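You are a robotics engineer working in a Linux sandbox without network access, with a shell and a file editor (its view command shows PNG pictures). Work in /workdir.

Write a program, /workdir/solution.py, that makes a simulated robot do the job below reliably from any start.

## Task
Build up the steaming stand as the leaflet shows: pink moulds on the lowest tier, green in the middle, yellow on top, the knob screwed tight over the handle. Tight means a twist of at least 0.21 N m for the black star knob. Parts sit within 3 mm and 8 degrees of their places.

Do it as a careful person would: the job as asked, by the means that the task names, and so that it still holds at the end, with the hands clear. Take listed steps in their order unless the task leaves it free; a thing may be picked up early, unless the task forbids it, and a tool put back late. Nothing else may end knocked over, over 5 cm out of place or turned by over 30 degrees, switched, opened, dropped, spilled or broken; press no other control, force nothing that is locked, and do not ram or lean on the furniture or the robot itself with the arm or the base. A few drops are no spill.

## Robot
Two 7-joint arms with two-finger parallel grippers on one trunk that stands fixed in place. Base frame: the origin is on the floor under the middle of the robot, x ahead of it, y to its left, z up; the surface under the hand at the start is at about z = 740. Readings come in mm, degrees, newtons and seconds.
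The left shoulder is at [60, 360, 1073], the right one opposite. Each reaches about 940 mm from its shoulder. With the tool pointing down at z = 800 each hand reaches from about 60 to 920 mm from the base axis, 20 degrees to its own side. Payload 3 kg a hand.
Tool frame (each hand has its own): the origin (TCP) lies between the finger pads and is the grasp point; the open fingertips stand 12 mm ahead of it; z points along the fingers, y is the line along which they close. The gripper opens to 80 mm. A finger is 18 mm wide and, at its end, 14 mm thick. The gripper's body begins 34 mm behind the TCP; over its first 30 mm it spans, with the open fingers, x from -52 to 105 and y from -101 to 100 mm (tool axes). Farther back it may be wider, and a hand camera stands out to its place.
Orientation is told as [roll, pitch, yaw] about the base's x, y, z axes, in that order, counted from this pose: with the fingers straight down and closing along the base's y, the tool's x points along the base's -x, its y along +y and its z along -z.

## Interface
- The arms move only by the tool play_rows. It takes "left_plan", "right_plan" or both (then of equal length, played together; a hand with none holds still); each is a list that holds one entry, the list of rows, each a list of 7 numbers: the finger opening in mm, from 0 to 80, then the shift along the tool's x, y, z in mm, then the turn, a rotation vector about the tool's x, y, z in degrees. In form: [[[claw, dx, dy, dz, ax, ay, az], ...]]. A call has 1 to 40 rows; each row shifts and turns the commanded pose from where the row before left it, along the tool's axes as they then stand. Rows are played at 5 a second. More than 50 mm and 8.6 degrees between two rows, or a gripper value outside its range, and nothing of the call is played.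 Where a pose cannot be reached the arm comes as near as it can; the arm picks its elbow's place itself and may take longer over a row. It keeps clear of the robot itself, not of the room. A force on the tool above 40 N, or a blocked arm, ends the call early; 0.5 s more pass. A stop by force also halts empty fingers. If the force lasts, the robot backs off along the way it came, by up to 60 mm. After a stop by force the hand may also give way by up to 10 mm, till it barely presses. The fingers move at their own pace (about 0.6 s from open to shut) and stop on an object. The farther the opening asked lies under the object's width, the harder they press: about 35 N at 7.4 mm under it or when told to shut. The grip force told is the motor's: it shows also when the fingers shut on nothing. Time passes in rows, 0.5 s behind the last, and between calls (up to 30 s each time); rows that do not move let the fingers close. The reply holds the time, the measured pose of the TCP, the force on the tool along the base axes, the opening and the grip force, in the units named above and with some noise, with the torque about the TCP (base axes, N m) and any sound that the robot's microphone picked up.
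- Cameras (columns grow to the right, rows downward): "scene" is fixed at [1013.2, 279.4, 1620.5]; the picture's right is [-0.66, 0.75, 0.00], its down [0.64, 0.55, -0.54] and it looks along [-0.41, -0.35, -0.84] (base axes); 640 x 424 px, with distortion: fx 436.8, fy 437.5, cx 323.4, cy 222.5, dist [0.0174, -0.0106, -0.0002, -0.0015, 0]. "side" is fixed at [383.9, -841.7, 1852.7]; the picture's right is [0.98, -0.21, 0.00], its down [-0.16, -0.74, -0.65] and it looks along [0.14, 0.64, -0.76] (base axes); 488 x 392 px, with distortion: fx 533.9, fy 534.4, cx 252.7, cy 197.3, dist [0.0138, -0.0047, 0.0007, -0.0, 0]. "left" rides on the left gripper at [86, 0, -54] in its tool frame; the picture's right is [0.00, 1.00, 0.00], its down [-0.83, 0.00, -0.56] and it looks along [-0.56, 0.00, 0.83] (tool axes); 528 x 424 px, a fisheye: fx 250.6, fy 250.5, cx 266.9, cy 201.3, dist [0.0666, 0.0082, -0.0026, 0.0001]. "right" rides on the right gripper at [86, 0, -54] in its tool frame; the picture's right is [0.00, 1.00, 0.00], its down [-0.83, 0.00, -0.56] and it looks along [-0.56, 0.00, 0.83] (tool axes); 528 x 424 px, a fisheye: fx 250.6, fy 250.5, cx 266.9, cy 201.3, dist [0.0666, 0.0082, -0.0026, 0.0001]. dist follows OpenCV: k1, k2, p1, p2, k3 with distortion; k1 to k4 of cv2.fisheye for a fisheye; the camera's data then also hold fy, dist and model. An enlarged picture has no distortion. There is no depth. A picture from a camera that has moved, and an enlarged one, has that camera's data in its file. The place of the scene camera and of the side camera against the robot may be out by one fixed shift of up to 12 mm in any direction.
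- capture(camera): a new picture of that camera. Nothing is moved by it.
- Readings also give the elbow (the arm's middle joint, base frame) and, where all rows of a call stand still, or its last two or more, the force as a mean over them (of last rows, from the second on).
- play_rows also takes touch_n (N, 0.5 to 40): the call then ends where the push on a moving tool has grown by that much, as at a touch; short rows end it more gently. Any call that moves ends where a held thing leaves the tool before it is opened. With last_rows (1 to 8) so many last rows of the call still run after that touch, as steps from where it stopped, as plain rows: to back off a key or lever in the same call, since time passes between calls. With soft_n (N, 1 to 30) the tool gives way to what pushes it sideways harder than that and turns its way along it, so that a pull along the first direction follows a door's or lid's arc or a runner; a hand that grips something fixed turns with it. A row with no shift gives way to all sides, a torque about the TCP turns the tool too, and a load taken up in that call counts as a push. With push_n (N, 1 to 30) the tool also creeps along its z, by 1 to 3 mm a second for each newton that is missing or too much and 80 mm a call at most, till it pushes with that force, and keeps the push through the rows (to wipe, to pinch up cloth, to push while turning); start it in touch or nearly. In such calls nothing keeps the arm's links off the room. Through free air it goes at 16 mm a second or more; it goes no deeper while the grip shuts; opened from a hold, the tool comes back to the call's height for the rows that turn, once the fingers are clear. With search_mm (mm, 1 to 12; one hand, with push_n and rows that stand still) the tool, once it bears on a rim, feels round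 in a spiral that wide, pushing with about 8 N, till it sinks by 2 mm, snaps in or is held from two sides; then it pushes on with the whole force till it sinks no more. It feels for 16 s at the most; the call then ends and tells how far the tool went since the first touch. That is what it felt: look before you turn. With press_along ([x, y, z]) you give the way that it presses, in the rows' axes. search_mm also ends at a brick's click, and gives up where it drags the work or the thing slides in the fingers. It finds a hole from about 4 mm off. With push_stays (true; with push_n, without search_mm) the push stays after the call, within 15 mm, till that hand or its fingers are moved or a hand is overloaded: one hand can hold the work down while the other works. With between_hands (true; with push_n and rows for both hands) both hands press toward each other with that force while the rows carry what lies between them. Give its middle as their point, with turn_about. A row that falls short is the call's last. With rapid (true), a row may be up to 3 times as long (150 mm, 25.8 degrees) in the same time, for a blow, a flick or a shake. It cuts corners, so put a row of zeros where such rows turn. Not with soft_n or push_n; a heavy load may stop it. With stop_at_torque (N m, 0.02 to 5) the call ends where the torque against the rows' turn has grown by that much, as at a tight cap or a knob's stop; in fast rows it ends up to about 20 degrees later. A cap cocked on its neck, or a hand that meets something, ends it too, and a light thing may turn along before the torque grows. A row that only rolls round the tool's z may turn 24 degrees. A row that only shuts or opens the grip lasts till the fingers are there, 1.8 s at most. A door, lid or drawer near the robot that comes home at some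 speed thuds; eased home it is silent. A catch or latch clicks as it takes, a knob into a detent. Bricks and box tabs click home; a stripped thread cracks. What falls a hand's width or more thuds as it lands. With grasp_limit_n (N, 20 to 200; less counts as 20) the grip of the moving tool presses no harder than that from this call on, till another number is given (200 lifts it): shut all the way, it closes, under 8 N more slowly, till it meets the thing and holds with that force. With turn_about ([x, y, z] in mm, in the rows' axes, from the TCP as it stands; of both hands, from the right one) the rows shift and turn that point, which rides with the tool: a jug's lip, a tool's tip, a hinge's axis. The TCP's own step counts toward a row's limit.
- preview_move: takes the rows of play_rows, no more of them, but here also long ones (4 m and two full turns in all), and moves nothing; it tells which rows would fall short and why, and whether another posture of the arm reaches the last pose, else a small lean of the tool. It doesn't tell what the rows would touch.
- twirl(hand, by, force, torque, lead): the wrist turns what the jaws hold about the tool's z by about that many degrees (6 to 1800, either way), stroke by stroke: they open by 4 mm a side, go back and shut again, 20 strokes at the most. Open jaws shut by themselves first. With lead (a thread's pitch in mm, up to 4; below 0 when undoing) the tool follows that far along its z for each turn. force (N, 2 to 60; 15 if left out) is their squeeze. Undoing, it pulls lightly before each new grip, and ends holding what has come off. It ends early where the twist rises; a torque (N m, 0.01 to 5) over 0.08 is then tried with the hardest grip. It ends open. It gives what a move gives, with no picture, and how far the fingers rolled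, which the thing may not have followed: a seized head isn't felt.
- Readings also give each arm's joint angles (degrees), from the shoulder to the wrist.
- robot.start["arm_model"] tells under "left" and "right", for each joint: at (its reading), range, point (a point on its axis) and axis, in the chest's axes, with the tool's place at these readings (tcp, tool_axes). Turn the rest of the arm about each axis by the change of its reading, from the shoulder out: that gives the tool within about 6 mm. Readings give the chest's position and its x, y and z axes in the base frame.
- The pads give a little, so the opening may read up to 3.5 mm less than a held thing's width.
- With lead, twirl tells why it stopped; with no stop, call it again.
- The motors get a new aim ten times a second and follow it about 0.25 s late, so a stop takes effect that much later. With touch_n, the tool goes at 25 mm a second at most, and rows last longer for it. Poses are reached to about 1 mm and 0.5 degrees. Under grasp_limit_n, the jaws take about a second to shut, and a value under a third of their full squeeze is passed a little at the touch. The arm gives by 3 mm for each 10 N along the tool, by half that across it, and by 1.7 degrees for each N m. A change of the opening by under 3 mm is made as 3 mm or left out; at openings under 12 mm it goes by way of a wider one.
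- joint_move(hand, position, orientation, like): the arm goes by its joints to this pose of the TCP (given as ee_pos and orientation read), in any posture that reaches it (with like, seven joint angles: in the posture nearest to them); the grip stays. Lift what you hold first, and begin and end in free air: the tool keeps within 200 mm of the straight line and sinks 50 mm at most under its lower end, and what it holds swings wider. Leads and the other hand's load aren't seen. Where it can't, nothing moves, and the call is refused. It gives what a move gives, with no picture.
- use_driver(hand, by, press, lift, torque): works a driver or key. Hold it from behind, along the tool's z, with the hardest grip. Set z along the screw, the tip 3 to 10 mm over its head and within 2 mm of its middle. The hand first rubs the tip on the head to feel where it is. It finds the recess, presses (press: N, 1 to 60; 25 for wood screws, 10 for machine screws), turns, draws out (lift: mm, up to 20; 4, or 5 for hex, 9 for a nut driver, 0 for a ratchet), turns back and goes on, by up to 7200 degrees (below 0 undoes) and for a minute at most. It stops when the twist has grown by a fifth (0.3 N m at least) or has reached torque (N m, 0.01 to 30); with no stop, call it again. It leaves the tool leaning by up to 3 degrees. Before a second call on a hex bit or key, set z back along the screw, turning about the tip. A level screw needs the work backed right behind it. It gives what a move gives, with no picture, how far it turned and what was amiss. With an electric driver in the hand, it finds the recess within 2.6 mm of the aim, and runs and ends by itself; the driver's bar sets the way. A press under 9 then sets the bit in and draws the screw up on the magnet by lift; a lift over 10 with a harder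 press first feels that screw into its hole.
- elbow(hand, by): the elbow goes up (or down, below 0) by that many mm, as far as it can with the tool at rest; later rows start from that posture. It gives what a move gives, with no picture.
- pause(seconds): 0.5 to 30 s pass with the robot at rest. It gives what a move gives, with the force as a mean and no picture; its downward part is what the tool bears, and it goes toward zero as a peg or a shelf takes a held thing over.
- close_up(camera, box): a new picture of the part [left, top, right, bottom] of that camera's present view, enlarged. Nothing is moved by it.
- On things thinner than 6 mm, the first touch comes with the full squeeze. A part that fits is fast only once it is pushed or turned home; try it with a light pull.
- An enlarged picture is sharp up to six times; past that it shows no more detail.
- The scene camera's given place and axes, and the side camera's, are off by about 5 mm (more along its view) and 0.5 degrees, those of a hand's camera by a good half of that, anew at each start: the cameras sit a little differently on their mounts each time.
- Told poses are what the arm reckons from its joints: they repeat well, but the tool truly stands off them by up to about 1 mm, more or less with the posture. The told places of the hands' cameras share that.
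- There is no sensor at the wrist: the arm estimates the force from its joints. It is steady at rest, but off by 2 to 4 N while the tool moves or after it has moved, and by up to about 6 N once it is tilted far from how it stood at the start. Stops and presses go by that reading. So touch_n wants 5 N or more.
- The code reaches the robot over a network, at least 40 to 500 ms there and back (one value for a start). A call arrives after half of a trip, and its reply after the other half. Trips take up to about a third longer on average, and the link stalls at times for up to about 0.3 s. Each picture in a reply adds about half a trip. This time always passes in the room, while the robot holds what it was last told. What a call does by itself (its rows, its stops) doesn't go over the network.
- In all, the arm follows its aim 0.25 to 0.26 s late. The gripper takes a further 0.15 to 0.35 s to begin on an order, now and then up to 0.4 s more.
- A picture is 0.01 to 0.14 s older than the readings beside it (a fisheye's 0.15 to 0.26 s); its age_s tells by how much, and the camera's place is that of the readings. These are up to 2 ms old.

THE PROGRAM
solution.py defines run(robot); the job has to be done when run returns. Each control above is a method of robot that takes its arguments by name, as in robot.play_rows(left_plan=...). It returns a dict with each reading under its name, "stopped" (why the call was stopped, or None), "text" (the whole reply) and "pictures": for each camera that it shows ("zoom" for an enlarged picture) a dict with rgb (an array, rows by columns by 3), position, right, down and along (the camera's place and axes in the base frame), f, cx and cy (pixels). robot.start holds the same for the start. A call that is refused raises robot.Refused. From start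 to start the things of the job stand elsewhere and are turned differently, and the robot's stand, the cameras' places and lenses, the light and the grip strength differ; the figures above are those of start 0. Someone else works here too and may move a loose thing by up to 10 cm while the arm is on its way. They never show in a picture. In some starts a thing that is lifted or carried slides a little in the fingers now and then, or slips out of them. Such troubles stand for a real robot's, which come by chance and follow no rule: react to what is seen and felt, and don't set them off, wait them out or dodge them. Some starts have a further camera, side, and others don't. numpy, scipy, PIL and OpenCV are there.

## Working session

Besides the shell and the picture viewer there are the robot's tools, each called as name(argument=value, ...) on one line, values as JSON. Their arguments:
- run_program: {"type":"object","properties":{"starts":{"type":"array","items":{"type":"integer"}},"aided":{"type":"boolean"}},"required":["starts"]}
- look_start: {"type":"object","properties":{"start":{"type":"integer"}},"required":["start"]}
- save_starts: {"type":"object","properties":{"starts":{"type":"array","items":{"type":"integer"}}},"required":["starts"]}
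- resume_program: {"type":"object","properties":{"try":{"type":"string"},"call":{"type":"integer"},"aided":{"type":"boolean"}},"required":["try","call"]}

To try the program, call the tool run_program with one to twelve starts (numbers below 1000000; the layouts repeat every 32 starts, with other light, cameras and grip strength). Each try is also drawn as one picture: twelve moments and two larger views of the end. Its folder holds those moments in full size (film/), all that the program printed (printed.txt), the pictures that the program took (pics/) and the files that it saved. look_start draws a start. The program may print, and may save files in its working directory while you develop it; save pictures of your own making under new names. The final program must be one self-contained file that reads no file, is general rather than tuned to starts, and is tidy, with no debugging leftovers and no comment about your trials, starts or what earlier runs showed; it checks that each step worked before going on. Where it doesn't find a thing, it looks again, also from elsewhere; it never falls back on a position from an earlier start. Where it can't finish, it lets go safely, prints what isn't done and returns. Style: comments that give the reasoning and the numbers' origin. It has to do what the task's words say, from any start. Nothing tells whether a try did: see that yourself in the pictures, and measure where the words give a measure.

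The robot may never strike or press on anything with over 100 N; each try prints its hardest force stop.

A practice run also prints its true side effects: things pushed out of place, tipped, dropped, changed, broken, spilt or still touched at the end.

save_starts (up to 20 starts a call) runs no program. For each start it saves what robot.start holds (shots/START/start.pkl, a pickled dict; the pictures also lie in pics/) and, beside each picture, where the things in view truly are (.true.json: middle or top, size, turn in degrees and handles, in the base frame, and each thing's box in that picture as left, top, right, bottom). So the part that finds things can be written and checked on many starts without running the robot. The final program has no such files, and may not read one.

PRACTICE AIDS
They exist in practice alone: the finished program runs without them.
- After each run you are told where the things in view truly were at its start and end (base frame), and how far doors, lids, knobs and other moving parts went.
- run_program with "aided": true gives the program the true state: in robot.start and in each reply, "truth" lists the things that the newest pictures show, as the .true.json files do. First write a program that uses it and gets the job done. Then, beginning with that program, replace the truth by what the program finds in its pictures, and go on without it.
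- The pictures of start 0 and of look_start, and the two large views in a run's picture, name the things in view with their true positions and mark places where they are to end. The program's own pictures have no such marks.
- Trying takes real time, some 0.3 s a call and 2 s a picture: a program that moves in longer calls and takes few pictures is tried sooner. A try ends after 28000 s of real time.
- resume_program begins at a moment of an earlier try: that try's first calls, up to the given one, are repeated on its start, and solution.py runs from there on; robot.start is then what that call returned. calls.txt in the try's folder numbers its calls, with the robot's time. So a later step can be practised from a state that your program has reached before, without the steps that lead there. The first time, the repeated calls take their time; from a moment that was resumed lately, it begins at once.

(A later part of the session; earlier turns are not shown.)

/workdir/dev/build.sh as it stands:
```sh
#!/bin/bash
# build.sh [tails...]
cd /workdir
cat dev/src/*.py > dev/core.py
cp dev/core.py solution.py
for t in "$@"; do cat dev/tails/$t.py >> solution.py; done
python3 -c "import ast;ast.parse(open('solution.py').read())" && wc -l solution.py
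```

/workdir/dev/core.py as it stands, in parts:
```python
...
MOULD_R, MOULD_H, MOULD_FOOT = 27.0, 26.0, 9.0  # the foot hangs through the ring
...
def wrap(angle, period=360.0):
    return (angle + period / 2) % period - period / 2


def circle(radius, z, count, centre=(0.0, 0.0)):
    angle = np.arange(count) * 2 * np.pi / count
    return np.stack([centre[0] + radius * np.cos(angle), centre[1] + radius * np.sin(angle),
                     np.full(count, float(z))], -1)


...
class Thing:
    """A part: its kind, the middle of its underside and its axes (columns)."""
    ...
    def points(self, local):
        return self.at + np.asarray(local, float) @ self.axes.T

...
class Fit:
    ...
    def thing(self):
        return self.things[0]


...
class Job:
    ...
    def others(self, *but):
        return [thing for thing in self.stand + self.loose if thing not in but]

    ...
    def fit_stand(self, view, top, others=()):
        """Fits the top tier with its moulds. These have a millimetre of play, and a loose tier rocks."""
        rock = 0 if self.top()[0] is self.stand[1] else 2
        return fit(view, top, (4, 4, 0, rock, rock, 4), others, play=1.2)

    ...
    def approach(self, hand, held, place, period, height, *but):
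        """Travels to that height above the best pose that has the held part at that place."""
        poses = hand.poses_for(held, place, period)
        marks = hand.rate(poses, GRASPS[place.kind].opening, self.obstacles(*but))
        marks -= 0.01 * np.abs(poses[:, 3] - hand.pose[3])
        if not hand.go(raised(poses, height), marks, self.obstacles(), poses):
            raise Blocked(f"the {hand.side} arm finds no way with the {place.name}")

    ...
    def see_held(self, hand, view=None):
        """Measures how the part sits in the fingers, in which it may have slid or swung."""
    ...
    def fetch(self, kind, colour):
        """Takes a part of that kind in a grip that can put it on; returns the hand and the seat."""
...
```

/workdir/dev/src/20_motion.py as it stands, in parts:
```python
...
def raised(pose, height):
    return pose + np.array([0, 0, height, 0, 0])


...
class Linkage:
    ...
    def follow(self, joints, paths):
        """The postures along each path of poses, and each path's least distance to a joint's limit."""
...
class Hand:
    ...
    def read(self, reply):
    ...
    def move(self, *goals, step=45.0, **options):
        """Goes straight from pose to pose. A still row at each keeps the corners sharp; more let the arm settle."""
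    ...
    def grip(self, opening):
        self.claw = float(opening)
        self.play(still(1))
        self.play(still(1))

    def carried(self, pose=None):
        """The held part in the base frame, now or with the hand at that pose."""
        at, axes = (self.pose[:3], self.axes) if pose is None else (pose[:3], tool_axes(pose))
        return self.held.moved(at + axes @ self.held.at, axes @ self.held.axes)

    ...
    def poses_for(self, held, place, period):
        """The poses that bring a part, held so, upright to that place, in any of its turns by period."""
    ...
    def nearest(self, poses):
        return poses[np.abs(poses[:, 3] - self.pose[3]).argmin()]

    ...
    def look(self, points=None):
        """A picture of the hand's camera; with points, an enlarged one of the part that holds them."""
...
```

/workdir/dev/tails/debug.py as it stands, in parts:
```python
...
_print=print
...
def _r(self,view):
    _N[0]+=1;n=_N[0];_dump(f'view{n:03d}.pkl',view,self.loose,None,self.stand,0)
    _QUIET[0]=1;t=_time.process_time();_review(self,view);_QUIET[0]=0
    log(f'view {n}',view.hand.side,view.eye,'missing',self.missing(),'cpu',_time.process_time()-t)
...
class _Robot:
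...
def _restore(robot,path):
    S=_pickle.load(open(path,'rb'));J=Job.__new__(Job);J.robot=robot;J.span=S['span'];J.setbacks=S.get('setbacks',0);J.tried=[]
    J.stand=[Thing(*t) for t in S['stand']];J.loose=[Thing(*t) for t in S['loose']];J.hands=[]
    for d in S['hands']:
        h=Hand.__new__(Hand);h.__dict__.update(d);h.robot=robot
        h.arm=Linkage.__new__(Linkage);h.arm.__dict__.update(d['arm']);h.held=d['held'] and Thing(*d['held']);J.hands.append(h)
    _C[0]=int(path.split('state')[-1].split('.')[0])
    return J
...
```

run_program(starts=[5,8,9,27], aided=true)

```text
start 5: the program ran to its end; ended at 854 s after 472 calls; force stops 0; side effects: none; picture: runs/032_start5/film.png
truly, at the start (base frame, mm): steaming stand base middle [699.0, 31.0, 837.0], turned -79.0 degrees; pink nest mould middle [611.0, 165.0, 753.0], turned -90.0 degrees; pink nest mould middle [801.0, -243.0, 753.0], turned -30.0 degrees; pink nest mould middle [781.0, 255.0, 753.0], turned 44.0 degrees; pink nest mould middle [481.0, -22.0, 753.0], turned 25.0 degrees; steaming tier middle [901.0, 150.0, 763.0], turned -90.0 degrees; green nest mould middle [679.0, 256.0, 753.0], turned -68.0 degrees; green nest mould middle [549.0, -228.0, 753.0], turned 89.0 degrees; green nest mould middle [781.0, -125.0, 753.0], turned 44.0 degrees; green nest mould middle [781.0, 165.0, 753.0], turned 111.0 degrees; steaming tier middle [901.0, -110.0, 763.0], turned -90.0 degrees; yellow nest mould middle [452.0, 212.0, 753.0], turned 29.0 degrees; yellow nest mould middle [682.0, -120.0, 753.0], turned -9.0 degrees; yellow nest mould middle [931.0, -250.0, 753.0], turned -61.0 degrees; yellow nest mould middle [696.0, 165.0, 753.0], turned 111.0 degrees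; wooden lifting handle middle [514.0, 59.0, 747.0], turned -172.0 degrees
truly, at the end (base frame, mm): steaming stand base middle [699.0, 31.0, 837.0], turned -79.0 degrees; pink nest mould middle [731.0, 78.0, 775.0], turned 39.0 degrees; pink nest mould middle [747.0, -1.0, 775.0], turned -8.0 degrees; pink nest mould middle [652.0, 63.0, 775.0], turned 1.0 degrees; pink nest mould middle [668.0, -15.0, 775.0], turned -55.0 degrees; steaming tier middle [700.0, 31.0, 837.0], turned -79.0 degrees; green nest mould middle [746.0, -1.0, 821.0], turned 114.0 degrees; green nest mould middle [652.0, 62.0, 821.0], turned -66.0 degrees; green nest mould middle [668.0, -17.0, 821.0], turned 78.0 degrees; green nest mould middle [731.0, 77.0, 821.0], turned 120.0 degrees; steaming tier middle [699.0, 31.0, 883.0], turned 4.0 degrees; yellow nest mould middle [742.0, -12.0, 873.0], turned 44.0 degrees; yellow nest mould middle [665.0, -14.0, 878.0], turned -108.0 degrees; yellow nest mould middle [656.0, 68.0, 867.0], turned -59.0 degrees; yellow nest mould middle [736.0, 73.0, 867.0], turned 103.0 degrees; wooden lifting handle middle [514.0, 59.0, 747.0], turned -172.0 degrees
[312s c166] Setback: a green mould does not sit in its ring.
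[397s c217] Setback: a green mould does not sit in its ring.
[592s c318] Setback: a yellow mould does not sit in its ring.
[690s c371] Setback: a yellow mould does not sit in its ring.
[712s c383] Setback: the fingers shut to 29 mm, not on the yellow mould.
[736s c399] Setback: the fingers shut to 26 mm, not on the yellow mould.
[768s c416] Setback: the fingers shut to 26 mm, not on the yellow mould.
[800s c433] Setback: the fingers shut to 26 mm, not on the yellow mould.
[822s c449] Setback: the fingers shut to 26 mm, not on the yellow mould.
[843s c465] Setback: the fingers shut to 26 mm, not on the yellow mould.
[853s c471] Not done, because the fingers shut to 26 mm, not on the yellow mould. Still to go on: 1 x yellow mould, 1 x handle, 1 x knob.

start 8: the program ran to its end; ended at 2303 s after 895 calls; force stops 0; side effects: none; picture: runs/032_start8/film.png
truly, at the start (base frame, mm): steaming stand base middle [723.0, -23.0, 837.0], turned -88.0 degrees; pink nest mould middle [449.0, 7.0, 753.0], turned 127.0 degrees; pink nest mould middle [727.0, -288.0, 753.0], turned -44.0 degrees; pink nest mould middle [556.0, 199.0, 753.0], turned 147.0 degrees; pink nest mould middle [606.0, -146.0, 753.0], turned 94.0 degrees; steaming tier middle [901.0, 100.0, 763.0], turned -90.0 degrees; green nest mould middle [464.0, 108.0, 753.0], turned -119.0 degrees; green nest mould middle [499.0, -161.0, 753.0], turned 111.0 degrees; green nest mould middle [700.0, -170.0, 753.0], turned 57.0 degrees; green nest mould middle [781.0, 115.0, 753.0], turned 111.0 degrees; steaming tier middle [897.0, -118.0, 763.0], turned -92.0 degrees; yellow nest mould middle [693.0, 202.0, 753.0], turned -28.0 degrees; yellow nest mould middle [868.0, -280.0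, 753.0], turned 99.0 degrees; yellow nest mould middle [552.0, -286.0, 753.0], turned -104.0 degrees; yellow nest mould middle [606.0, 103.0, 753.0], turned 110.0 degrees; wooden lifting handle middle [579.0, -40.0, 747.0], turned -104.0 degrees
truly, at the end (base frame, mm): steaming stand base middle [723.0, -23.0, 837.0], turned -88.0 degrees; pink nest mould middle [682.0, 15.0, 775.0], turned -96.0 degrees; pink nest mould middle [685.0, -65.0, 775.0], turned 169.0 degrees; pink nest mould middle [765.0, -62.0, 775.0], turned -106.0 degrees; pink nest mould middle [762.0, 19.0, 775.0], turned 101.0 degrees; steaming tier middle [723.0, -22.0, 883.0], turned -93.0 degrees; green nest mould middle [683.0, 18.0, 821.0], turned -88.0 degrees; green nest mould middle [682.0, -62.0, 830.0], turned 134.0 degrees; green nest mould middle [762.0, -64.0, 821.0], turned -177.0 degrees; green nest mould middle [763.0, 16.0, 821.0], turned 179.0 degrees; steaming tier middle [723.0, -23.0, 837.0], turned -91.0 degrees; yellow nest mould middle [761.0, -64.0, 867.0], turned 180.0 degrees; yellow nest mould middle [685.0, 24.0, 873.0], turned -7.0 degrees; yellow nest mould middle [682.0, -63.0, 872.0], turned -167.0 degrees; yellow nest mould middle [759.0, 12.0, 874.0], turned 148.0 degrees; wooden lifting handle middle [579.0, -40.0, 747.0], turned -104.0 degrees
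[273s c112] Setback: the green mould is no longer where it was seen.
[330s c136] Setback: a green mould does not sit in its ring.
[487s c198] Setback: a green mould does not sit in its ring.
[561s c232] Setback: a green mould does not sit in its ring.
[682s c284] Setback: the green mould is no longer where it was seen.
[716s c296] Setback: the green mould is no longer where it was seen.
[747s c308] Setback: the green mould is no longer where it was seen.
[773s c319] Setback: the green mould is no longer where it was seen.
[843s c354] Setback: a green mould does not sit in its ring.
[931s c391] Setback: a green mould does not sit in its ring.
[1049s c440] Setback: the post is no longer where it was seen.
[1243s c521] Setback: a yellow mould does not sit in its ring.
[1356s c571] Setback: a yellow mould does not sit in its ring.
[1439s c606] Setback: a yellow mould does not sit in its ring.
[1511s c640] Setback: a yellow mould does not sit in its ring.
[1585s c672] Setback: the stand is no longer where it was seen.
[1723s c715] Setback: the stand cannot be found.
[1865s c757] Setback: the stand cannot be found.
[2010s c802] Setback: the stand cannot be found.
[2153s c846] Setback: the stand cannot be found.
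[2293s c890] Setback: the stand cannot be found.
[2302s c894] Not done, because the stand cannot be found. Still to go on: 1 x yellow mould, 1 x handle, 1 x knob.

start 9: the program ran to its end; ended at 1125 s after 624 calls; force stops 0; side effects: none; picture: runs/032_start9/film.png
truly, at the start (base frame, mm): steaming stand base middle [712.0, -16.0, 837.0], turned -83.0 degrees; pink nest mould middle [447.0, -6.0, 753.0], turned 105.0 degrees; pink nest mould middle [693.0, -187.0, 753.0], turned -60.0 degrees; pink nest mould middle [868.0, 252.0, 753.0], turned -86.0 degrees; pink nest mould middle [466.0, -123.0, 753.0], turned -179.0 degrees; steaming tier middle [902.0, 100.0, 763.0], turned -91.0 degrees; green nest mould middle [703.0, 226.0, 753.0], turned -64.0 degrees; green nest mould middle [636.0, -296.0, 753.0], turned -140.0 degrees; green nest mould middle [722.0, -283.0, 753.0], turned 82.0 degrees; green nest mould middle [772.0, 116.0, 753.0], turned 108.0 degrees; steaming tier middle [888.0, -130.0, 763.0], turned -82.0 degrees; yellow nest mould middle [644.0, 133.0, 753.0], turned 156.0 degrees; yellow nest mould middle [476.0, -241.0, 753.0], turned -11.0 degrees; yellow nest mould middle [857.0, -282.0, 753.0], turned -115.0 degrees; yellow nest mould middle [441.0, 122.0, 753.0], turned -109.0 degrees; wooden lifting handle middle [563.0, -38.0, 747.0], turned 43.0 degrees
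truly, at the end (base frame, mm): steaming stand base middle [712.0, -15.0, 837.0], turned -86.0 degrees; pink nest mould middle [755.0, -51.0, 775.0], turned 93.0 degrees; pink nest mould middle [670.0, 22.0, 775.0], turned 58.0 degrees; pink nest mould middle [749.0, 28.0, 775.0], turned 142.0 degrees; pink nest mould middle [676.0, -58.0, 775.0], turned 98.0 degrees; steaming tier middle [712.0, -14.0, 837.0], turned -90.0 degrees; green nest mould middle [751.0, -51.0, 827.0], turned -112.0 degrees; green nest mould middle [675.0, -52.0, 826.0], turned 134.0 degrees; green nest mould middle [672.0, 26.0, 821.0], turned -130.0 degrees; green nest mould middle [754.0, 30.0, 827.0], turned 105.0 degrees; steaming tier middle [712.0, -15.0, 883.0], turned -177.0 degrees; yellow nest mould middle [750.0, 27.0, 867.0], turned 112.0 degrees; yellow nest mould middle [670.0, 22.0, 867.0], turned 90.0 degrees; yellow nest mould middle [754.0, -53.0, 867.0], turned -33.0 degrees; yellow nest mould middle [675.0, -57.0, 867.0], turned 141.0 degrees; wooden lifting handle middle [713.0, -15.0, 913.0], turned 4.0 degrees
[293s c155] Setback: a green mould does not sit in its ring.
[567s c306] Setback: a yellow mould does not sit in its ring.
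[633s c340] Setback: a yellow mould does not sit in its ring.
[701s c377] Setback: a yellow mould does not sit in its ring.
[764s c410] Setback: a yellow mould does not sit in its ring.
[827s c445] Setback: a yellow mould does not sit in its ring.
[918s c497] Setback: the handle does not sit on the post.
[1125s c623] Done: all parts are on the stand, and the knob is tight.

start 27: the program ran to its end; ended at 980 s after 470 calls; force stops 0; side effects: none; picture: runs/032_start27/film.png
truly, at the start (base frame, mm): steaming stand base middle [734.0, -42.0, 837.0], turned -84.0 degrees; pink nest mould middle [828.0, 214.0, 753.0], turned 0.0 degrees; pink nest mould middle [629.0, -302.0, 753.0], turned 85.0 degrees; pink nest mould middle [754.0, 214.0, 753.0], turned -171.0 degrees; pink nest mould middle [461.0, -162.0, 753.0], turned 39.0 degrees; steaming tier middle [908.0, 98.0, 763.0], turned -89.0 degrees; green nest mould middle [660.0, 202.0, 753.0], turned -174.0 degrees; green nest mould middle [703.0, -179.0, 753.0], turned -76.0 degrees; green nest mould middle [782.0, -226.0, 753.0], turned -7.0 degrees; green nest mould middle [741.0, 98.0, 753.0], turned -87.0 degrees; steaming tier middle [907.0, -226.0, 763.0], turned -1.0 degrees; yellow nest mould middle [543.0, 119.0, 753.0], turned -2.0 degrees; yellow nest mould middle [603.0, -183.0, 753.0], turned 7.0 degrees; yellow nest mould middle [715.0, -309.0, 753.0], turned 80.0 degrees; yellow nest mould middle [668.0, 126.0, 753.0], turned -4.0 degrees; wooden lifting handle middle [521.0, -17.0, 747.0], turned 38.0 degrees
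truly, at the end (base frame, mm): steaming stand base middle [734.0, -42.0, 837.0], turned -84.0 degrees; pink nest mould middle [699.0, -85.0, 775.0], turned -10.0 degrees; pink nest mould middle [777.0, -78.0, 775.0], turned -35.0 degrees; pink nest mould middle [770.0, 2.0, 775.0], turned -153.0 degrees; pink nest mould middle [689.0, -6.0, 775.0], turned 176.0 degrees; steaming tier middle [734.0, -42.0, 837.0], turned -78.0 degrees; green nest mould middle [765.0, 5.0, 821.0], turned -145.0 degrees; green nest mould middle [687.0, -12.0, 821.0], turned 107.0 degrees; green nest mould middle [703.0, -89.0, 821.0], turned -6.0 degrees; green nest mould middle [781.0, -73.0, 821.0], turned -8.0 degrees; steaming tier middle [733.0, -42.0, 883.0], turned 3.0 degrees; yellow nest mould middle [771.0, 0.0, 867.0], turned 78.0 degrees; yellow nest mould middle [696.0, -84.0, 867.0], turned -28.0 degrees; yellow nest mould middle [776.0, -80.0, 867.0], turned -101.0 degrees; yellow nest mould middle [691.0, -4.0, 867.0], turned -30.0 degrees; wooden lifting handle middle [734.0, -42.0, 913.0], turned 6.0 degrees
[312s c140] Setback: a green mould does not sit in its ring.
[535s c243] Setback: the yellow mould is no longer where it was seen.
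[578s c266] Setback: a yellow mould does not sit in its ring.
[750s c348] Setback: a yellow mould does not sit in its ring.
[862s c405] Setback: no grip can put the knob on.
[887s c416] Setback: no grip can put the knob on.
[903s c426] Setback: no grip can put the knob on.
[922s c436] Setback: no grip can put the knob on.
[936s c446] Setback: no grip can put the knob on.
[951s c456] Setback: no grip can put the knob on.
[969s c466] Setback: no grip can put the knob on.
[980s c469] Not done, because no grip can put the knob on. Still to go on: 1 x knob.
```

```bash
cd /workdir; grep -n "WATCH\|PRINT\|mould off\|seated\|^== \|SOUND\|NEWPL" runs/032_start5/log.txt | sed -n 30,130p | cut -c1-220
```

```text
95:seated pink 0.93 1.0 0.99 0.53
96:== advance c50 t=87
97:== pick c50 t=87 left ('pink mould', array([610.84, 164.27, 740.  ]))
99:   WATCH c52 base [699.  31.] -79.0 
112:   WATCH c58 base [699.  31.] -79.0 
116:mould off [-0.55 -1.09 43.72]
119:   WATCH c61 BAD base [699.  31.] -79.0 p1:dz9 t0 dyaw0
123:mould off [0.25 0.17 7.28]
127:   WATCH c65 base [699.  31.] -79.0 
130:seated pink 0.89 1.0 1.0 0.45
131:== advance c65 t=114
132:== pick c65 t=114 right ('pink mould', array([480.44, -23.  , 740.  ]))
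135:   WATCH c68 base [699.  31.] -79.0 
148:   WATCH c74 base [699.  31.] -79.0 
152:mould off [-0.04  0.27 45.1 ]
155:   WATCH c77 BAD base [699.  31.] -79.0 p3:dz8 t0 dyaw0
159:mould off [0.53 0.25 7.91]
163:   WATCH c81 base [699.  31.] -79.0 
166:seated pink 1.0 1.0 1.0 0.49
167:== advance c81 t=143
168:== pick c81 t=143 right ('pink mould', array([ 802.08, -240.9 ,  740.  ]))
170:   WATCH c83 base [699.  31.] -79.0 
177:   WATCH c89 base [699.  31.] -79.0 
181:mould off [-0.65  0.57 40.85]
184:   WATCH c92 BAD base [699.  31.] -79.0 p0:dz7 t0 dyaw0
188:mould off [ 0.45 -0.02  7.07]
192:   WATCH c96 base [699.  31.] -79.0 
195:seated pink 0.99 1.0 0.99 0.6
196:== inspect c96 t=166
198:   WATCH c98 base [699.  31.] -79.0 
201:seated pink 1.0 1.0 0.93 0.28
203:seated pink 0.96 1.0 1.0 0.12
205:seated pink 0.99 1.0 1.0 0.22
207:seated pink 0.96 1.0 1.0 0.5
209:   WATCH c100 base [699.  31.] -79.0 
212:seated pink 0.81 1.0 0.91 0.22
214:seated pink 0.94 1.0 0.94 0.13
216:seated pink 0.77 1.0 1.0 0.11
218:seated pink 0.78 0.65 0.98 0.54
219:== advance c100 t=172
220:== pick c100 t=172 left ('tier', array([901.29, 151.87, 740.  ]))
223:   WATCH c103 base [699.  31.] -79.0 
229:== slide_on c107 t=191 left
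231:   WATCH c109 base [699.  31.] -79.0 
234:   WATCH c110 base [699.  31.] -79.0 
245:   WATCH c118 base [699.  31.] -79.0 tier:z837 t0 y-1
248:== advance c118 t=216
249:== pick c118 t=216 left ('green mould', array([781.15, 165.22, 740.  ]))
251:   WATCH c121 base [699.  31.] -79.0 tier:z837 t0 y-1
258:   WATCH c127 base [699.  31.] -79.0 tier:z837 t0 y-1
262:mould off [-0.69  0.27 42.02]
265:   WATCH c130 BAD base [699.  31.] -79.0 tier:z837 t0 y-1 | g1:dz8 t1 dyaw0
269:mould off [0.13 0.22 6.96]
273:   WATCH c134 base [699.  31.] -79.0 tier:z837 t1 y-1
276:seated green 0.79 1.0 1.0 0.62
277:== advance c134 t=246
278:== pick c134 t=246 right ('green mould', array([ 547.98, -228.02,  740.  ]))
281:   WATCH c137 base [699.  31.] -79.0 tier:z837 t1 y-1
288:   WATCH c143 base [699.  31.] -79.0 tier:z837 t1 y-1
292:mould off [ 0.91 -0.87 45.73]
295:   WATCH c146 BAD base [699.  31.] -79.0 tier:z837 t1 y-1 | g2:dz8 t0 dyaw0
299:mould off [-0.07 -0.45  7.58]
303:   WATCH c150 base [699.  31.] -79.0 tier:z837 t0 y5 | g2:dz0 t0 dyaw12 | g1:dz0 t0 dyaw10
306:seated green 0.99 1.0 0.98 0.34
307:== advance c150 t=276
308:== pick c150 t=276 left ('green mould', array([679.23, 254.29, 740.  ]))
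311:   WATCH c153 base [699.  31.] -79.0 tier:z837 t0 y5
324:   WATCH c159 base [699.  31.] -79.0 tier:z837 t0 y5
328:mould off [ 0.6  -2.16 43.47]
331:   WATCH c162 BAD base [699.  31.] -79.0 tier:z837 t0 y5 | g3:dz8 t0 dyaw0
335:mould off [0.1  0.22 7.29]
339:   WATCH c166 BAD base [699.  31.] -79.0 tier:z837 t0 y0 | g3:dz5 t13 dyaw-13 | g2:dz0 t0 dyaw-5 | g1:dz0 t0 dyaw18
342:seated green 0.74 1.0 1.0 2.31
350:PRINT Setback: a green mould does not sit in its ring.
352:== free_hands c167 t=312
355:   WATCH c170 BAD base [699.  31.] -79.0 tier:z837 t0 y0 | g3:dz5 t13 dyaw0
360:   WATCH c171 BAD base [699.  31.] -79.0 tier:z837 t0 y0 | g3:dz5 t13 dyaw0
363:   WATCH c173 BAD base [699.  31.] -79.0 tier:z837 t0 y0 | g3:dz5 t13 dyaw0
365:== advance c173 t=320
366:== relay c173 t=320 ('green mould', array([668.15, -15.61, 813.  ]))
367:== pick c173 t=320 right ('green mould', array([668.15, -15.61, 813.  ]))
370:   WATCH c176 BAD base [699.  31.] -79.0 tier:z837 t0 y0 | g3:dz5 t13 dyaw0
387:== pick c185 t=349 right ('green mould', array([ 780.11, -123.74,  740.  ]))
389:   NEWPLACE c187 t=352 green nest mould [455. -64. 753.] tilt 0 nearest old 189.03
390:   WATCH c187 base [699.  31.] -79.0 tier:z837 t0 y1
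397:   WATCH c193 base [699.  31.] -79.0 tier:z837 t0 y1
401:mould off [-0.31 -0.19 44.23]
404:   WATCH c196 BAD base [699.  31.] -79.0 tier:z837 t0 y1 | g3:dz7 t0 dyaw-36
408:mould off [-0.19  0.47  6.97]
412:   WATCH c200 BAD base [699.  31.] -79.0 tier:z837 t0 y-3 | g2:dz0 t0 dyaw-7 | g3:dz0 t0 dyaw10 | g1:dz5 t16 dyaw-5
415:seated green 1.0 1.0 1.0 0.28
416:== advance c200 t=371
417:== pick c200 t=371 right ('green mould', array([460., -60., 740.]))
419:   WATCH c202 BAD base [699.  31.] -79.0 tier:z837 t0 y-3 | g1:dz5 t16 dyaw0
426:   WATCH c208 BAD base [699.  31.] -79.0 tier:z837 t0 y-3 | g1:dz5 t16 dyaw0
430:mould off [-0.12  0.97 45.19]
433:   WATCH c211 BAD base [699.  31.] -79.0 tier:z837 t0 y-3 | g0:dz8 t0 dyaw0 | g1:dz5 t16 dyaw0
437:mould off [ 0.1  -0.64  8.37]
441:   WATCH c215 BAD base [699.  31.] -79.0 tier:z837 t0 y-3 | g1:dz5 t16 dyaw0
444:seated green 1.0 1.0 1.0 0.57
445:== inspect c215 t=394
```

```bash
cd /workdir; sed -n 318,345p runs/032_start5/log.txt | cut -c1-220; ls runs/032_start5 | grep state | tr '\n' ' '; sed -n 150,168p runs/032_start5/calls.txt | cut -c1-200; for r in 5 8 9 27; do echo == $r; awk '/mould off/{off=$0} /WATCH/{ if (prev ~ /dz[6-9] t[01] /) print off, $0; prev=$0}' runs/032_start$r/log.txt | grep tier | sed 's/base \[[^]]*\]//' | cut -c1-230 | head -30; done
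```

```text
fit 119 left green mould 1 m 1.0 s 1.0 at [680.42 256.55 739.75] yaw 0.01 lean 0.31 d [-0.06 -0.24 -0.25]
  play c154 left 5  -> [680.4  257.1  806.   269.96  45.  ] w 64.5 F [-1.4  1.2  0.5] J [  4  40  -5 104  63  57  44] 
  play c155 left 5 {'touch_n': 7.0} -> [680.8  258.1  765.9  269.91  45.3 ] w 64.5 F [-1.9  1.4  0.7] J [  4  46  -4 101  64  56  41] 
  play c156 left 1  -> [680.8  258.1  766.   269.91  45.3 ] w 52.8 F [-1.9  1.4  0.7] J [  4  46  -4 101  64  56  41] 
  play c157 left 1  -> [680.8  258.1  766.   269.91  45.3 ] w 52.8 F [-1.9  1.4  0.6] J [  4  46  -4 101  64  56  41] 
  play c158 left 40  -> [671.8  -21.6  878.3   70.03  45.3 ] w 52.8 F [ 0.6 -2.3  0.1] J [ 36  58  10  62 -49  87 -52] 
   WATCH c159 base [699.  31.] -79.0 tier:z837 t0 y5
fit 120 left green mould 1 m 0.9 s 0.96 at [672.69 -20.59 851.47] yaw 160.11 lean 0.35 d [-0.09 -1.61 -0.83]
fit 121 left green mould 1 m 0.93 s 0.96 at [670.79 -25.98 852.18] yaw 159.88 lean 17.55 d [-2.   -7.   -0.12]
fit 122 left tier 3 m 0.96 s 0.58 at [699.54  31.03 814.  ] yaw 15.97 lean 0.78 d [ 0.13 -0.17  0.  ]
mould off [ 0.6  -2.16 43.47]
  play c160 left 5  -> [670.6  -19.6  857.6   70.03  45.3 ] w 52.8 F [ 0.8 -1.   0.8] J [ 36  59  10  62 -49  85 -51] 
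  play c161 left 5 {'touch_n': 7.0} -> [671.4  -19.2  841.9   70.03  45.3 ] w 52.8 F [ 0.1 -2.   1.6] J [ 36  60  10  61 -50  85 -50] 
   WATCH c162 BAD base [699.  31.] -79.0 tier:z837 t0 y5 | g3:dz8 t0 dyaw0
fit 123 left green mould 1 m 0.88 s 0.96 at [672.17 -18.71 815.29] yaw 160.11 lean 0.54 d [-0.12 -0.52  0.23]
fit 124 left green mould 1 m 0.87 s 0.94 at [671.99 -19.   815.16] yaw 160.34 lean 1.22 d [-0.3  -0.81  0.09]
fit 125 left tier 3 m 0.95 s 0.57 at [699.52  30.54 814.  ] yaw 15.97 lean 0.78 d [-0.02 -0.5   0.  ]
mould off [0.1  0.22 7.29]
  play c163 left 1  -> [671.5  -19.3  841.9   70.03  45.5 ] w 63.8 F [ 0.3 -1.9  1.5] J [ 37  61  10  61 -49  85 -51] 
  play c164 left 1  -> [671.5  -19.3  841.9   70.03  45.5 ] w 63.8 F [ 0.4 -1.9  1.5] J [ 37  61  10  61 -49  85 -51] 
  play c165 left 6  -> [671.2  -19.6  896.9   69.92  45.4 ] w 63.8 F [ 0.7 -2.4  0.9] J [ 37  55  10  63 -49  87 -52] 
   WATCH c166 BAD base [699.  31.] -79.0 tier:z837 t0 y0 | g3:dz5 t13 dyaw-13 | g2:dz0 t0 dyaw-5 | g1:dz0 t0 dyaw18
fit 126 left tier 3 m 0.96 s 0.66 at [699.27  31.17 814.  ] yaw 10.52 lean 0.87 d [-0.25  0.63  0.  ]
fit 127 left green mould 1 m 0.74 s 1.0 at [667.32 -17.77 808.  ] yaw 0.0 lean 0.0 d [ 0.07 -2.31  0.  ]
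seated green 0.74 1.0 1.0 2.31
fit 128 left green mould 1 m 0.98 s 1.0 at [667.7  -14.5  813.91] yaw -0.22 lean 4.65 d [ 0.45 -6.63  4.77]
fit 129 left green mould 1 m 0.96 s 1.0 at [666.45 -15.54 813.01] yaw -0.77 lean 3.28 d [ 5.78 -3.88  3.87]
fit 130 left green mould 1 m 0.82 s 1.0 at [666.03 -24.04 811.65] yaw -2.74 lean 18.14 d [ 5.36 -4.78  2.51]
state100.pkl state107.pkl state118.pkl state134.pkl state150.pkl state167.pkl state173.pkl state185.pkl state200.pkl state215.pkl state218.pkl state225.pkl state236.pkl state251.pkl state255.pkl state262.pkl state272.pkl state288.pkl state303.pkl state319.pkl state326.pkl state338.pkl state35.pkl state353.pkl state369.pkl state372.pkl state377.pkl state384.pkl state393.pkl state400.pkl state409.pkl state417.pkl state427.pkl state434.pkl state443.pkl state450.pkl state459.pkl state466.pkl state50.pkl state65.pkl state81.pkl state96.pkl 150 276.2 s close_up
151 283.2 s play_rows
152 287.3 s play_rows
153 287.4 s close_up
154 289.3 s play_rows
155 292.2 s play_rows
156 293.9 s play_rows
157 294.7 s play_rows
158 303.5 s play_rows
159 303.6 s close_up
160 305.4 s play_rows
161 307.4 s play_rows
162 307.5 s close_up
163 308.9 s play_rows
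164 309.7 s play_rows
165 311.5 s play_rows
166 311.6 s close_up
167 312.0 s capture
168 314.2 s play_rows
== 5
mould off [0.13 0.22 6.96]    WATCH c134  -79.0 tier:z837 t1 y-1
mould off [-0.07 -0.45  7.58]    WATCH c150  -79.0 tier:z837 t0 y5 | g2:dz0 t0 dyaw12 | g1:dz0 t0 dyaw10
mould off [0.1  0.22 7.29]    WATCH c166 BAD  -79.0 tier:z837 t0 y0 | g3:dz5 t13 dyaw-13 | g2:dz0 t0 dyaw-5 | g1:dz0 t0 dyaw18
mould off [-0.19  0.47  6.97]    WATCH c200 BAD  -79.0 tier:z837 t0 y-3 | g2:dz0 t0 dyaw-7 | g3:dz0 t0 dyaw10 | g1:dz5 t16 dyaw-5
mould off [ 0.1  -0.64  8.37]    WATCH c215 BAD  -79.0 tier:z837 t0 y-3 | g1:dz5 t16 dyaw0
mould off [-0.25  0.16  7.2 ]    WATCH c251  -79.0 tier:z837 t0 y1 | g0:dz0 t0 dyaw33 | g2:dz0 t0 dyaw23 | g3:dz0 t0 dyaw27 | g1:dz0 t0 dyaw-17
mould off [ 0.49 -0.02  7.34]    WATCH c288  -79.0 tier:z837 t0 y1 | tier:z883 t2 y0
mould off [ 0.55 -0.36  7.29]    WATCH c303  -79.0 tier:z837 t0 y1 | tier:z883 t1 y1
mould off [0.63 0.25 7.38]    WATCH c318 BAD  -79.0 tier:z837 t0 y1 | tier:z883 t0 y2 | y0:dz6 t20 dyaw21 | y3:dz7 t40 dyaw-16 | y2:dz0 t0 dyaw8
mould off [ 0.75 -0.45  6.81]    WATCH c353 BAD  -79.0 tier:z837 t0 y0 | tier:z883 t0 y-1 | y0:dz0 t0 dyaw5 | y3:dz7 t37 dyaw-3 | y2:dz0 t0 dyaw6
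mould off [-0.01 -0.07  6.93]    WATCH c369 BAD  -79.0 tier:z837 t0 y0 | tier:z883 t0 y-1 | y3:dz7 t37 dyaw0
== 8
mould off [0.56 0.22 7.07]    WATCH c136  -88.0 tier:z837 t2 y-1
mould off [0.3  0.03 7.03]    WATCH c198 BAD  -88.0 g2:dz15 t136 dyaw-83 | g0:dz0 t0 dyaw-14 | tier:z837 t0 y0
mould off [ 0.47 -0.14  6.91]    WATCH c232 BAD  -88.0 g0:dz0 t0 dyaw-7 | g2:dz5 t16 dyaw-7 | tier:z837 t0 y-4
mould off [0.45 0.19 6.82]    WATCH c266 BAD  -88.0 g0:dz6 t22 dyaw0 | tier:z837 t0 y-6
mould off [0.28 0.15 7.86]    WATCH c282 BAD  -88.0 g0:dz6 t22 dyaw0 | tier:z837 t0 y-6
mould off [ 0.03 -0.2   7.89]    WATCH c389 BAD  -88.0 g3:dz9 t180 dyaw1 | g1:dz6 t25 dyaw1 | tier:z837 t0 y-4
mould off [-0.02  0.62  7.18]    WATCH c426 BAD  -88.0 g3:dz9 t180 dyaw0 | tier:z837 t0 y-3
mould off [ 0.09 -0.24  7.44]    WATCH c490 BAD  -88.0 tier:z883 t0 y-6 | g3:dz9 t180 dyaw0 | tier:z837 t0 y-3
mould off [-0.15  0.05  7.11]    WATCH c506 BAD  -88.0 tier:z883 t0 y-6 | g3:dz9 t180 dyaw0 | tier:z837 t0 y-3
mould off [-0.19 -0.29  7.26]    WATCH c556 BAD  -88.0 tier:z883 t0 y-6 | g3:dz9 t180 dyaw0 | tier:z837 t0 y-3
mould off [0.54 0.36 7.53]    WATCH c571 BAD  -88.0 tier:z883 t0 y-6 | g3:dz9 t180 dyaw0 | tier:z837 t0 y-3
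mould off [-0.18  0.4   7.38]    WATCH c604 BAD  -88.0 tier:z883 t0 y-4 | g3:dz9 t180 dyaw0 | tier:z837 t0 y-3 | y2:dz5 t14 dyaw1
mould off [ 0.35 -0.17  7.79]    WATCH c638 BAD  -88.0 tier:z883 t0 y0 | g3:dz9 t180 dyaw0 | tier:z837 t0 y-3 | y0:dz5 t17 dyaw21 | y2:dz0 t0 dyaw7 | y3:dz0 t0 dyaw10 | y1:dz0 t0 dyaw11
mould off [-0.5  -0.66  7.6 ]    WATCH c672 BAD  -88.0 tier:z883 t0 y-5 | g3:dz9 t180 dyaw0 | tier:z837 t0 y-3 | y0:dz0 t0 dyaw-8 | y2:dz6 t23 dyaw1 | y3:dz5 t13 dyaw-3 | y1:dz7 t40 dyaw-15
== 9
mould off [1.12 0.11 7.41]    WATCH c139  -83.0 tier:z837 t0 y-7 | g2:dz0 t0 dyaw-6
mould off [ 0.33 -0.74  6.75]    WATCH c155  -83.0 tier:z837 t0 y-6
mould off [ 0.64 -0.05  7.53]    WATCH c190  -83.0 tier:z837 t0 y-7
mould off [ 0.94 -0.55  7.07]    WATCH c206  -83.0 tier:z837 t0 y-7
mould off [0.06 0.26 7.63]    WATCH c221  -83.0 tier:z837 t0 y-7
mould off [0.13 0.37 7.54]    WATCH c256  -83.0 tier:z837 t0 y-7 | tier:z883 t2 y0
mould off [0.37 0.14 7.23]    WATCH c272  -83.0 tier:z837 t0 y-7 | tier:z883 t1 y3 | y0:dz-1 t1 dyaw-9
mould off [0.58 0.25 7.63]    WATCH c288 BAD  -83.0 tier:z837 t0 y-7 | tier:z883 t0 y0 | y1:dz6 t18 dyaw-22 | y2:dz0 t0 dyaw-16
mould off [-0.32  0.18  7.77]    WATCH c304 BAD  -83.0 tier:z837 t0 y-7 | tier:z883 t0 y0 | y1:dz6 t18 dyaw0
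mould off [0.11 0.54 7.01]    WATCH c340 BAD  -83.0 tier:z837 t0 y-4 | g0:dz6 t22 dyaw-16 | g3:dz5 t16 dyaw7 | g2:dz0 t0 dyaw-12 | g1:dz6 t28 dyaw1 | tier:z883 t0 y-2 | y1:dz5 t22 dyaw-32 | y2:dz0 t0 dyaw-21 | y0:dz5 t21 dyaw-19 |
mould off [0.26 0.42 7.35]    WATCH c375 BAD  -83.0 tier:z837 t0 y-4 | g0:dz6 t22 dyaw0 | g3:dz5 t16 dyaw0 | g1:dz6 t28 dyaw0 | tier:z883 t0 y-5 | y0:dz5 t21 dyaw0 | y3:dz5 t22 dyaw0
mould off [ 0.22 -0.16  7.38]    WATCH c410 BAD  -83.0 tier:z837 t0 y-4 | g0:dz6 t22 dyaw0 | g3:dz5 t16 dyaw0 | g1:dz6 t28 dyaw0 | tier:z883 t0 y-2 | y3:dz6 t23 dyaw0
mould off [-0.82 -0.67  8.02]    WATCH c443 BAD  -83.0 tier:z837 t0 y-4 | g0:dz6 t22 dyaw0 | g3:dz5 t16 dyaw0 | g1:dz6 t28 dyaw0 | tier:z883 t0 y-2 | y3:dz6 t23 dyaw0
mould off [0.34 0.15 7.81]    WATCH c478 BAD  -83.0 tier:z837 t0 y-4 | g0:dz6 t22 dyaw0 | g3:dz5 t16 dyaw0 | g1:dz6 t28 dyaw0 | tier:z883 t0 y-1
== 27
mould off [ 0.24 -0.18  6.45]    WATCH c140  -84.0 tier:z837 t0 y2
mould off [-0.05 -0.03  7.91]    WATCH c175  -84.0 tier:z837 t0 y6 | g2:dz0 t0 dyaw3
mould off [ 0.32 -0.19  7.64]    WATCH c191  -84.0 tier:z837 t0 y6
mould off [0.52 0.24 6.97]    WATCH c207  -84.0 tier:z837 t0 y6
mould off [ 0.43 -0.4   7.05]    WATCH c222  -84.0 tier:z837 t0 y6
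mould off [-0.04  0.06  7.69]    WATCH c266  -84.0 tier:z837 t0 y6 | tier:z883 t1 y-1
mould off [0.27 0.03 7.61]    WATCH c315 BAD  -84.0 tier:z837 t0 y6 | tier:z883 t0 y0 | y0:dz0 t0 dyaw26 | y2:dz5 t16 dyaw-17
mould off [-0.02 -0.48  7.49]    WATCH c346 BAD  -84.0 tier:z837 t0 y6 | tier:z883 t0 y-3 | y1:dz0 t0 dyaw-3 | y3:dz0 t0 dyaw-9 | y2:dz5 t16 dyaw-3
mould off [0.67 0.08 6.75]    WATCH c381  -84.0 tier:z837 t0 y6 | tier:z883 t0 y-3
```

```bash
cd /workdir; cat > dev/tails/t5.py <<'EOF'

def _snap(robot):
    T=robot._r.capture(camera='scene')['truth'];_C[0]+=1
    b=[x for x in T if 'base' in x['name']][0];c=np.array(b['centre']);S={}
    for x in T:
        d=np.array(x['centre'])-c
        if np.hypot(*d[:2])>85 or x is b or x['centre'][2]<800: continue
        if 'mould' in x['name']: k=x['name'][0]+str(int((np.degrees(np.arctan2(d[1],d[0]))-b['yaw'])%360//90))
        else: k='T%d'%round((x['centre'][2]-790)/46)
        S[k]=(x['centre'][2],x['tilt'],x['yaw'])
    return S
def _diff(A,B):
    return ' '.join(f"{k}:z{B[k][0]:.0f},t{B[k][1]},d{wrap(B[k][2]-A[k][2]) if k in A else 999:.0f}" for k in sorted(B))
def _place(J,hand,tier,ring,drop,tol=0.7):
    seat=Thing('mould',tier.points(ring))
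    for _ in range(6):
        view=hand.look(np.vstack([circle(80,tier.at[2],12,tier.at),hand.carried().points(circle(36,MOULD_H,12))]))
        J.see_held(hand,view)
        top=J.top();f=J.fit_stand(view,top,J.others(*top)+[hand.carried()]);J.follow(top[0],f.thing)
        seat.at=f.thing.points(ring)
        off=hand.carried().at-seat.at
        if off[2]<11 and np.hypot(*off[:2])<tol: break
        pose=hand.nearest(hand.poses_for(hand.held,seat,10))
        hand.move(raised(pose,9))
    hand.move(raised(hand.pose,drop-off[2]))
    return hand.carried().at-seat.at
def run(robot):
    robot=_Robot(robot);J=_restore(robot,'/workdir/runs/032_start5/state150.pkl')
    hand,seat=J.fetch('mould','green');tier=J.top()[0];ring=(seat.at-tier.at)@tier.axes
    J.approach(hand,hand.held,seat,10,45)
    for drop in [1,1,2,2,0.3,0.3,3,3,1.5,1.5,4,4,-0.5,-0.5,6,6]:
        A=_snap(robot)
        off=_place(J,hand,tier,ring,drop)
        B=_snap(robot);held=hand.held;hand.held=None
        hand.grip(64)
        C=_snap(robot)
        hand.move(raised(hand.pose,-off[2]));hand.grip(0);hand.held=held
        D=_snap(robot)
        hand.move(raised(hand.pose,16))
        E=_snap(robot)
        _print(f'drop {drop} off {off}\n   lower {_diff(A,B)}\n   OPEN  {_diff(B,C)}\n   shut  {_diff(C,D)}\n   lift  {_diff(D,E)}',file=open('exp.txt','a'))
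EOF
dev/build.sh debug t5
```

```text
1672 solution.py
```

resume_program(try="032_start5", call=150, aided=true)

```text
start 5: the program crashed; ended at 412 s after 144 calls; force stops 0; side effects: none; picture: runs/033_start5/film.png
truly, at the start (base frame, mm): steaming stand base middle [699.0, 31.0, 837.0], turned -79.0 degrees; pink nest mould middle [611.0, 165.0, 753.0], turned -90.0 degrees; pink nest mould middle [801.0, -243.0, 753.0], turned -30.0 degrees; pink nest mould middle [781.0, 255.0, 753.0], turned 44.0 degrees; pink nest mould middle [481.0, -22.0, 753.0], turned 25.0 degrees; steaming tier middle [901.0, 150.0, 763.0], turned -90.0 degrees; green nest mould middle [679.0, 256.0, 753.0], turned -68.0 degrees; green nest mould middle [549.0, -228.0, 753.0], turned 89.0 degrees; green nest mould middle [781.0, -125.0, 753.0], turned 44.0 degrees; green nest mould middle [781.0, 165.0, 753.0], turned 111.0 degrees; steaming tier middle [901.0, -110.0, 763.0], turned -90.0 degrees; yellow nest mould middle [452.0, 212.0, 753.0], turned 29.0 degrees; yellow nest mould middle [682.0, -120.0, 753.0], turned -9.0 degrees; yellow nest mould middle [931.0, -250.0, 753.0], turned -61.0 degrees; yellow nest mould middle [696.0, 165.0, 753.0], turned 111.0 degrees; wooden lifting handle middle [514.0, 59.0, 747.0], turned -172.0 degrees
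truly, at the end (base frame, mm): steaming stand base middle [699.0, 31.0, 837.0], turned -79.0 degrees; pink nest mould middle [731.0, 78.0, 775.0], turned 39.0 degrees; pink nest mould middle [747.0, -1.0, 775.0], turned -8.0 degrees; pink nest mould middle [652.0, 63.0, 775.0], turned 1.0 degrees; pink nest mould middle [668.0, -15.0, 775.0], turned -55.0 degrees; steaming tier middle [699.0, 31.0, 837.0], turned -77.0 degrees; green nest mould middle [668.0, -17.0, 821.0], turned 96.0 degrees; green nest mould middle [651.0, 61.0, 821.0], turned -82.0 degrees; green nest mould middle [781.0, -125.0, 753.0], turned 44.0 degrees; green nest mould middle [728.0, 79.0, 821.0], turned 126.0 degrees; steaming tier middle [901.0, -110.0, 763.0], turned -90.0 degrees; yellow nest mould middle [452.0, 212.0, 753.0], turned 29.0 degrees; yellow nest mould middle [682.0, -120.0, 753.0], turned -9.0 degrees; yellow nest mould middle [931.0, -250.0, 753.0], turned -61.0 degrees; yellow nest mould middle [696.0, 165.0, 753.0], turned 111.0 degrees; wooden lifting handle middle [514.0, 59.0, 747.0], turned -172.0 degrees
Traceback (most recent call last):
  File "solution.py", line 1670, in run
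    hand.move(raised(hand.pose,16))
    ~~~~~~~~~^^^^^^^^^^^^^^^^^^^^^^
  File "solution.py", line 1566, in _m
    r=_move(self,*goals,**o)
  File "solution.py", line 286, in move
    return self.play(np.vstack([np.c_[shifts, turns], still(3)]), **options)
           ~~~~~~~~~^^^^^^^^^^^^^^^^^^^^^^^^^^^^^^^^^^^^^^^^^^^^^^^^^^^^^^^^
  File "solution.py", line 1557, in _p
    try: r=_play(self,rows,**o);return r
           ~~~~~^^^^^^^^^^^^^^^
  File "solution.py", line 268, in play
    raise Blocked(f"the {name} slipped out of the fingers")
<run_path>.Blocked: the green mould slipped out of the fingers
```

```bash
cd /workdir; cat $(ls -d runs/* | tail -1)/exp.txt
```

```text
drop 1 off [0.14 0.03 1.25]
   lower T1:z837,t0,d0 g1:z821,t0,d0 g2:z821,t0,d0 g3:z824,t0,d0
   OPEN  T1:z837,t0,d0 g1:z821,t0,d0 g2:z821,t0,d0 g3:z821,t0,d0
   shut  T1:z837,t0,d0 g1:z821,t0,d0 g2:z821,t0,d0 g3:z821,t0,d0
   lift  T1:z837,t0,d0 g1:z821,t0,d0 g2:z821,t0,d0 g3:z836,t0,d0
drop 1 off [ 0.03 -0.07  0.59]
   lower T1:z837,t0,d0 g1:z821,t0,d0 g2:z821,t0,d0 g3:z823,t0,d0
   OPEN  T1:z837,t0,d0 g1:z821,t0,d0 g2:z821,t0,d0 g3:z821,t0,d0
   shut  T1:z837,t0,d0 g1:z821,t0,d0 g2:z821,t0,d0 g3:z821,t0,d0
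   lift  T1:z837,t0,d0 g1:z821,t0,d0 g2:z821,t0,d0 g3:z836,t0,d0
drop 2 off [-0.26  0.54  2.36]
   lower T1:z837,t0,d0 g1:z821,t0,d0 g2:z821,t0,d0 g3:z824,t0,d0
   OPEN  T1:z837,t0,d0 g1:z821,t0,d0 g2:z821,t0,d0 g3:z821,t0,d0
   shut  T1:z837,t0,d0 g1:z821,t0,d0 g2:z821,t0,d0 g3:z821,t0,d0
   lift  T1:z837,t0,d0 g1:z821,t0,d0 g2:z821,t0,d0 g3:z837,t0,d-1
drop 2 off [-0.18 -0.15  1.72]
   lower T1:z837,t0,d0 g1:z821,t0,d0 g2:z821,t0,d0 g3:z823,t0,d0
   OPEN  T1:z837,t0,d0 g1:z821,t0,d0 g2:z821,t0,d0 g3:z821,t0,d0
   shut  T1:z837,t0,d0 g1:z821,t0,d0 g2:z821,t0,d0 g3:z821,t0,d0
   lift  T1:z837,t0,d0 g1:z821,t0,d0 g2:z821,t0,d0 g3:z837,t0,d0
drop 0.3 off [-0.56  0.32 -0.13]
   lower T1:z837,t1,d-1 g1:z821,t1,d-1 g2:z821,t1,d-1 g3:z822,t0,d1
   OPEN  T1:z837,t0,d0 g1:z821,t0,d0 g2:z821,t0,d0 g3:z821,t0,d0
   shut  T1:z837,t0,d0 g1:z821,t0,d0 g2:z821,t0,d0 g3:z821,t0,d0
   lift  T1:z837,t1,d0 g1:z821,t1,d0 g2:z821,t1,d0 g3:z837,t0,d0
drop 0.3 off [ 0.22  0.34 -0.08]
   lower T1:z837,t1,d0 g1:z821,t1,d0 g2:z821,t1,d0 g3:z822,t1,d-1
   OPEN  T1:z837,t0,d-1 g1:z821,t0,d-1 g2:z821,t0,d0 g3:z821,t0,d0
   shut  T1:z837,t0,d1 g1:z821,t0,d0 g2:z821,t0,d0 g3:z821,t0,d0
   lift  T1:z837,t1,d-1 g1:z821,t1,d0 g2:z821,t1,d0 g3:z837,t0,d0
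drop 3 off [-0.16 -0.68  2.83]
   lower T1:z837,t1,d0 g1:z821,t1,d0 g2:z821,t1,d-1 g3:z825,t1,d1
   OPEN  T1:z837,t0,d0 g1:z821,t0,d0 g2:z821,t0,d0 g3:z821,t0,d0
   shut  T1:z837,t0,d0 g1:z821,t0,d0 g2:z821,t0,d0 g3:z821,t0,d3
   lift  T1:z837,t1,d0 g1:z821,t1,d0 g2:z821,t1,d0 g3:z837,t1,d0
drop 3 off [-0.   -0.21  2.37]
   lower T1:z837,t1,d0 g1:z821,t1,d0 g2:z821,t1,d0 g3:z825,t0,d0
   OPEN  T1:z837,t0,d0 g1:z821,t0,d0 g2:z821,t0,d0 g3:z821,t0,d0
   shut  T1:z837,t0,d0 g1:z821,t0,d0 g2:z821,t0,d0 g3:z821,t0,d0
   lift  T1:z837,t1,d0 g1:z821,t1,d0 g2:z821,t1,d0 g3:z836,t0,d0
```

```bash
cd /workdir; python3 - <<'EOF'
s=open('dev/tails/t5.py').read()
a=s.index('    for drop in [')
s=s[:a]+'''    for drop in DROPS:
        A=_snap(robot)
        off=_place(J,hand,tier,ring,drop)
        B=_snap(robot);held=hand.held;hand.held=None
        hand.grip(64);p=hand.pose.copy()
        C=_snap(robot)
        hand.move(raised(p,55))
        C2=_snap(robot)
        while True:
            hand.move(raised(p,-off[2]));hand.grip(0);hand.held=held
            try: hand.move(raised(hand.pose,16));break
            except Blocked: hand.grip(64);_print('slip',file=open('exp.txt','a'))
        E=_snap(robot)
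        _print(f'drop {drop} off {off}\\n   lower {_diff(A,B)}\\n   OPEN  {_diff(B,C)}\\n   rise  {_diff(C,C2)}\\n   lift  {_diff(C2,E)}',file=open('exp.txt','a'))
DROPS=[2,4,4,4,5.5,5.5,5.5,7.5,7.5,7.5,7.5]
'''
open('dev/tails/t5.py','w').write(s)
EOF
dev/build.sh debug t5
```

```text
1676 solution.py
```

resume_program(try="032_start5", call=150, aided=true)

```text
start 5: the program did not end by itself; ended at 27434 s after 21518 calls; force stops 0; side effects: none; picture: runs/034_start5/film.png
truly, at the start (base frame, mm): steaming stand base middle [699.0, 31.0, 837.0], turned -79.0 degrees; pink nest mould middle [611.0, 165.0, 753.0], turned -90.0 degrees; pink nest mould middle [801.0, -243.0, 753.0], turned -30.0 degrees; pink nest mould middle [781.0, 255.0, 753.0], turned 44.0 degrees; pink nest mould middle [481.0, -22.0, 753.0], turned 25.0 degrees; steaming tier middle [901.0, 150.0, 763.0], turned -90.0 degrees; green nest mould middle [679.0, 256.0, 753.0], turned -68.0 degrees; green nest mould middle [549.0, -228.0, 753.0], turned 89.0 degrees; green nest mould middle [781.0, -125.0, 753.0], turned 44.0 degrees; green nest mould middle [781.0, 165.0, 753.0], turned 111.0 degrees; steaming tier middle [901.0, -110.0, 763.0], turned -90.0 degrees; yellow nest mould middle [452.0, 212.0, 753.0], turned 29.0 degrees; yellow nest mould middle [682.0, -120.0, 753.0], turned -9.0 degrees; yellow nest mould middle [931.0, -250.0, 753.0], turned -61.0 degrees; yellow nest mould middle [696.0, 165.0, 753.0], turned 111.0 degrees; wooden lifting handle middle [514.0, 59.0, 747.0], turned -172.0 degrees
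truly, at the end (base frame, mm): steaming stand base middle [697.0, 41.0, 837.0], turned -89.0 degrees; pink nest mould middle [736.0, 81.0, 775.0], turned 29.0 degrees; pink nest mould middle [738.0, 1.0, 775.0], turned -18.0 degrees; pink nest mould middle [657.0, 79.0, 775.0], turned -9.0 degrees; pink nest mould middle [658.0, 0.0, 775.0], turned -65.0 degrees; steaming tier middle [698.0, 41.0, 837.0], turned -94.0 degrees; green nest mould middle [655.0, 4.0, 821.0], turned -112.0 degrees; green nest mould middle [657.0, 85.0, 827.0], turned -61.0 degrees; green nest mould middle [781.0, -125.0, 753.0], turned 44.0 degrees; green nest mould middle [739.0, 81.0, 826.0], turned -23.0 degrees; steaming tier middle [901.0, -110.0, 763.0], turned -90.0 degrees; yellow nest mould middle [452.0, 212.0, 753.0], turned 29.0 degrees; yellow nest mould middle [682.0, -120.0, 753.0], turned -9.0 degrees; yellow nest mould middle [931.0, -250.0, 753.0], turned -61.0 degrees; yellow nest mould middle [696.0, 165.0, 753.0], turned 111.0 degrees; wooden lifting handle middle [514.0, 59.0, 747.0], turned -172.0 degrees
```

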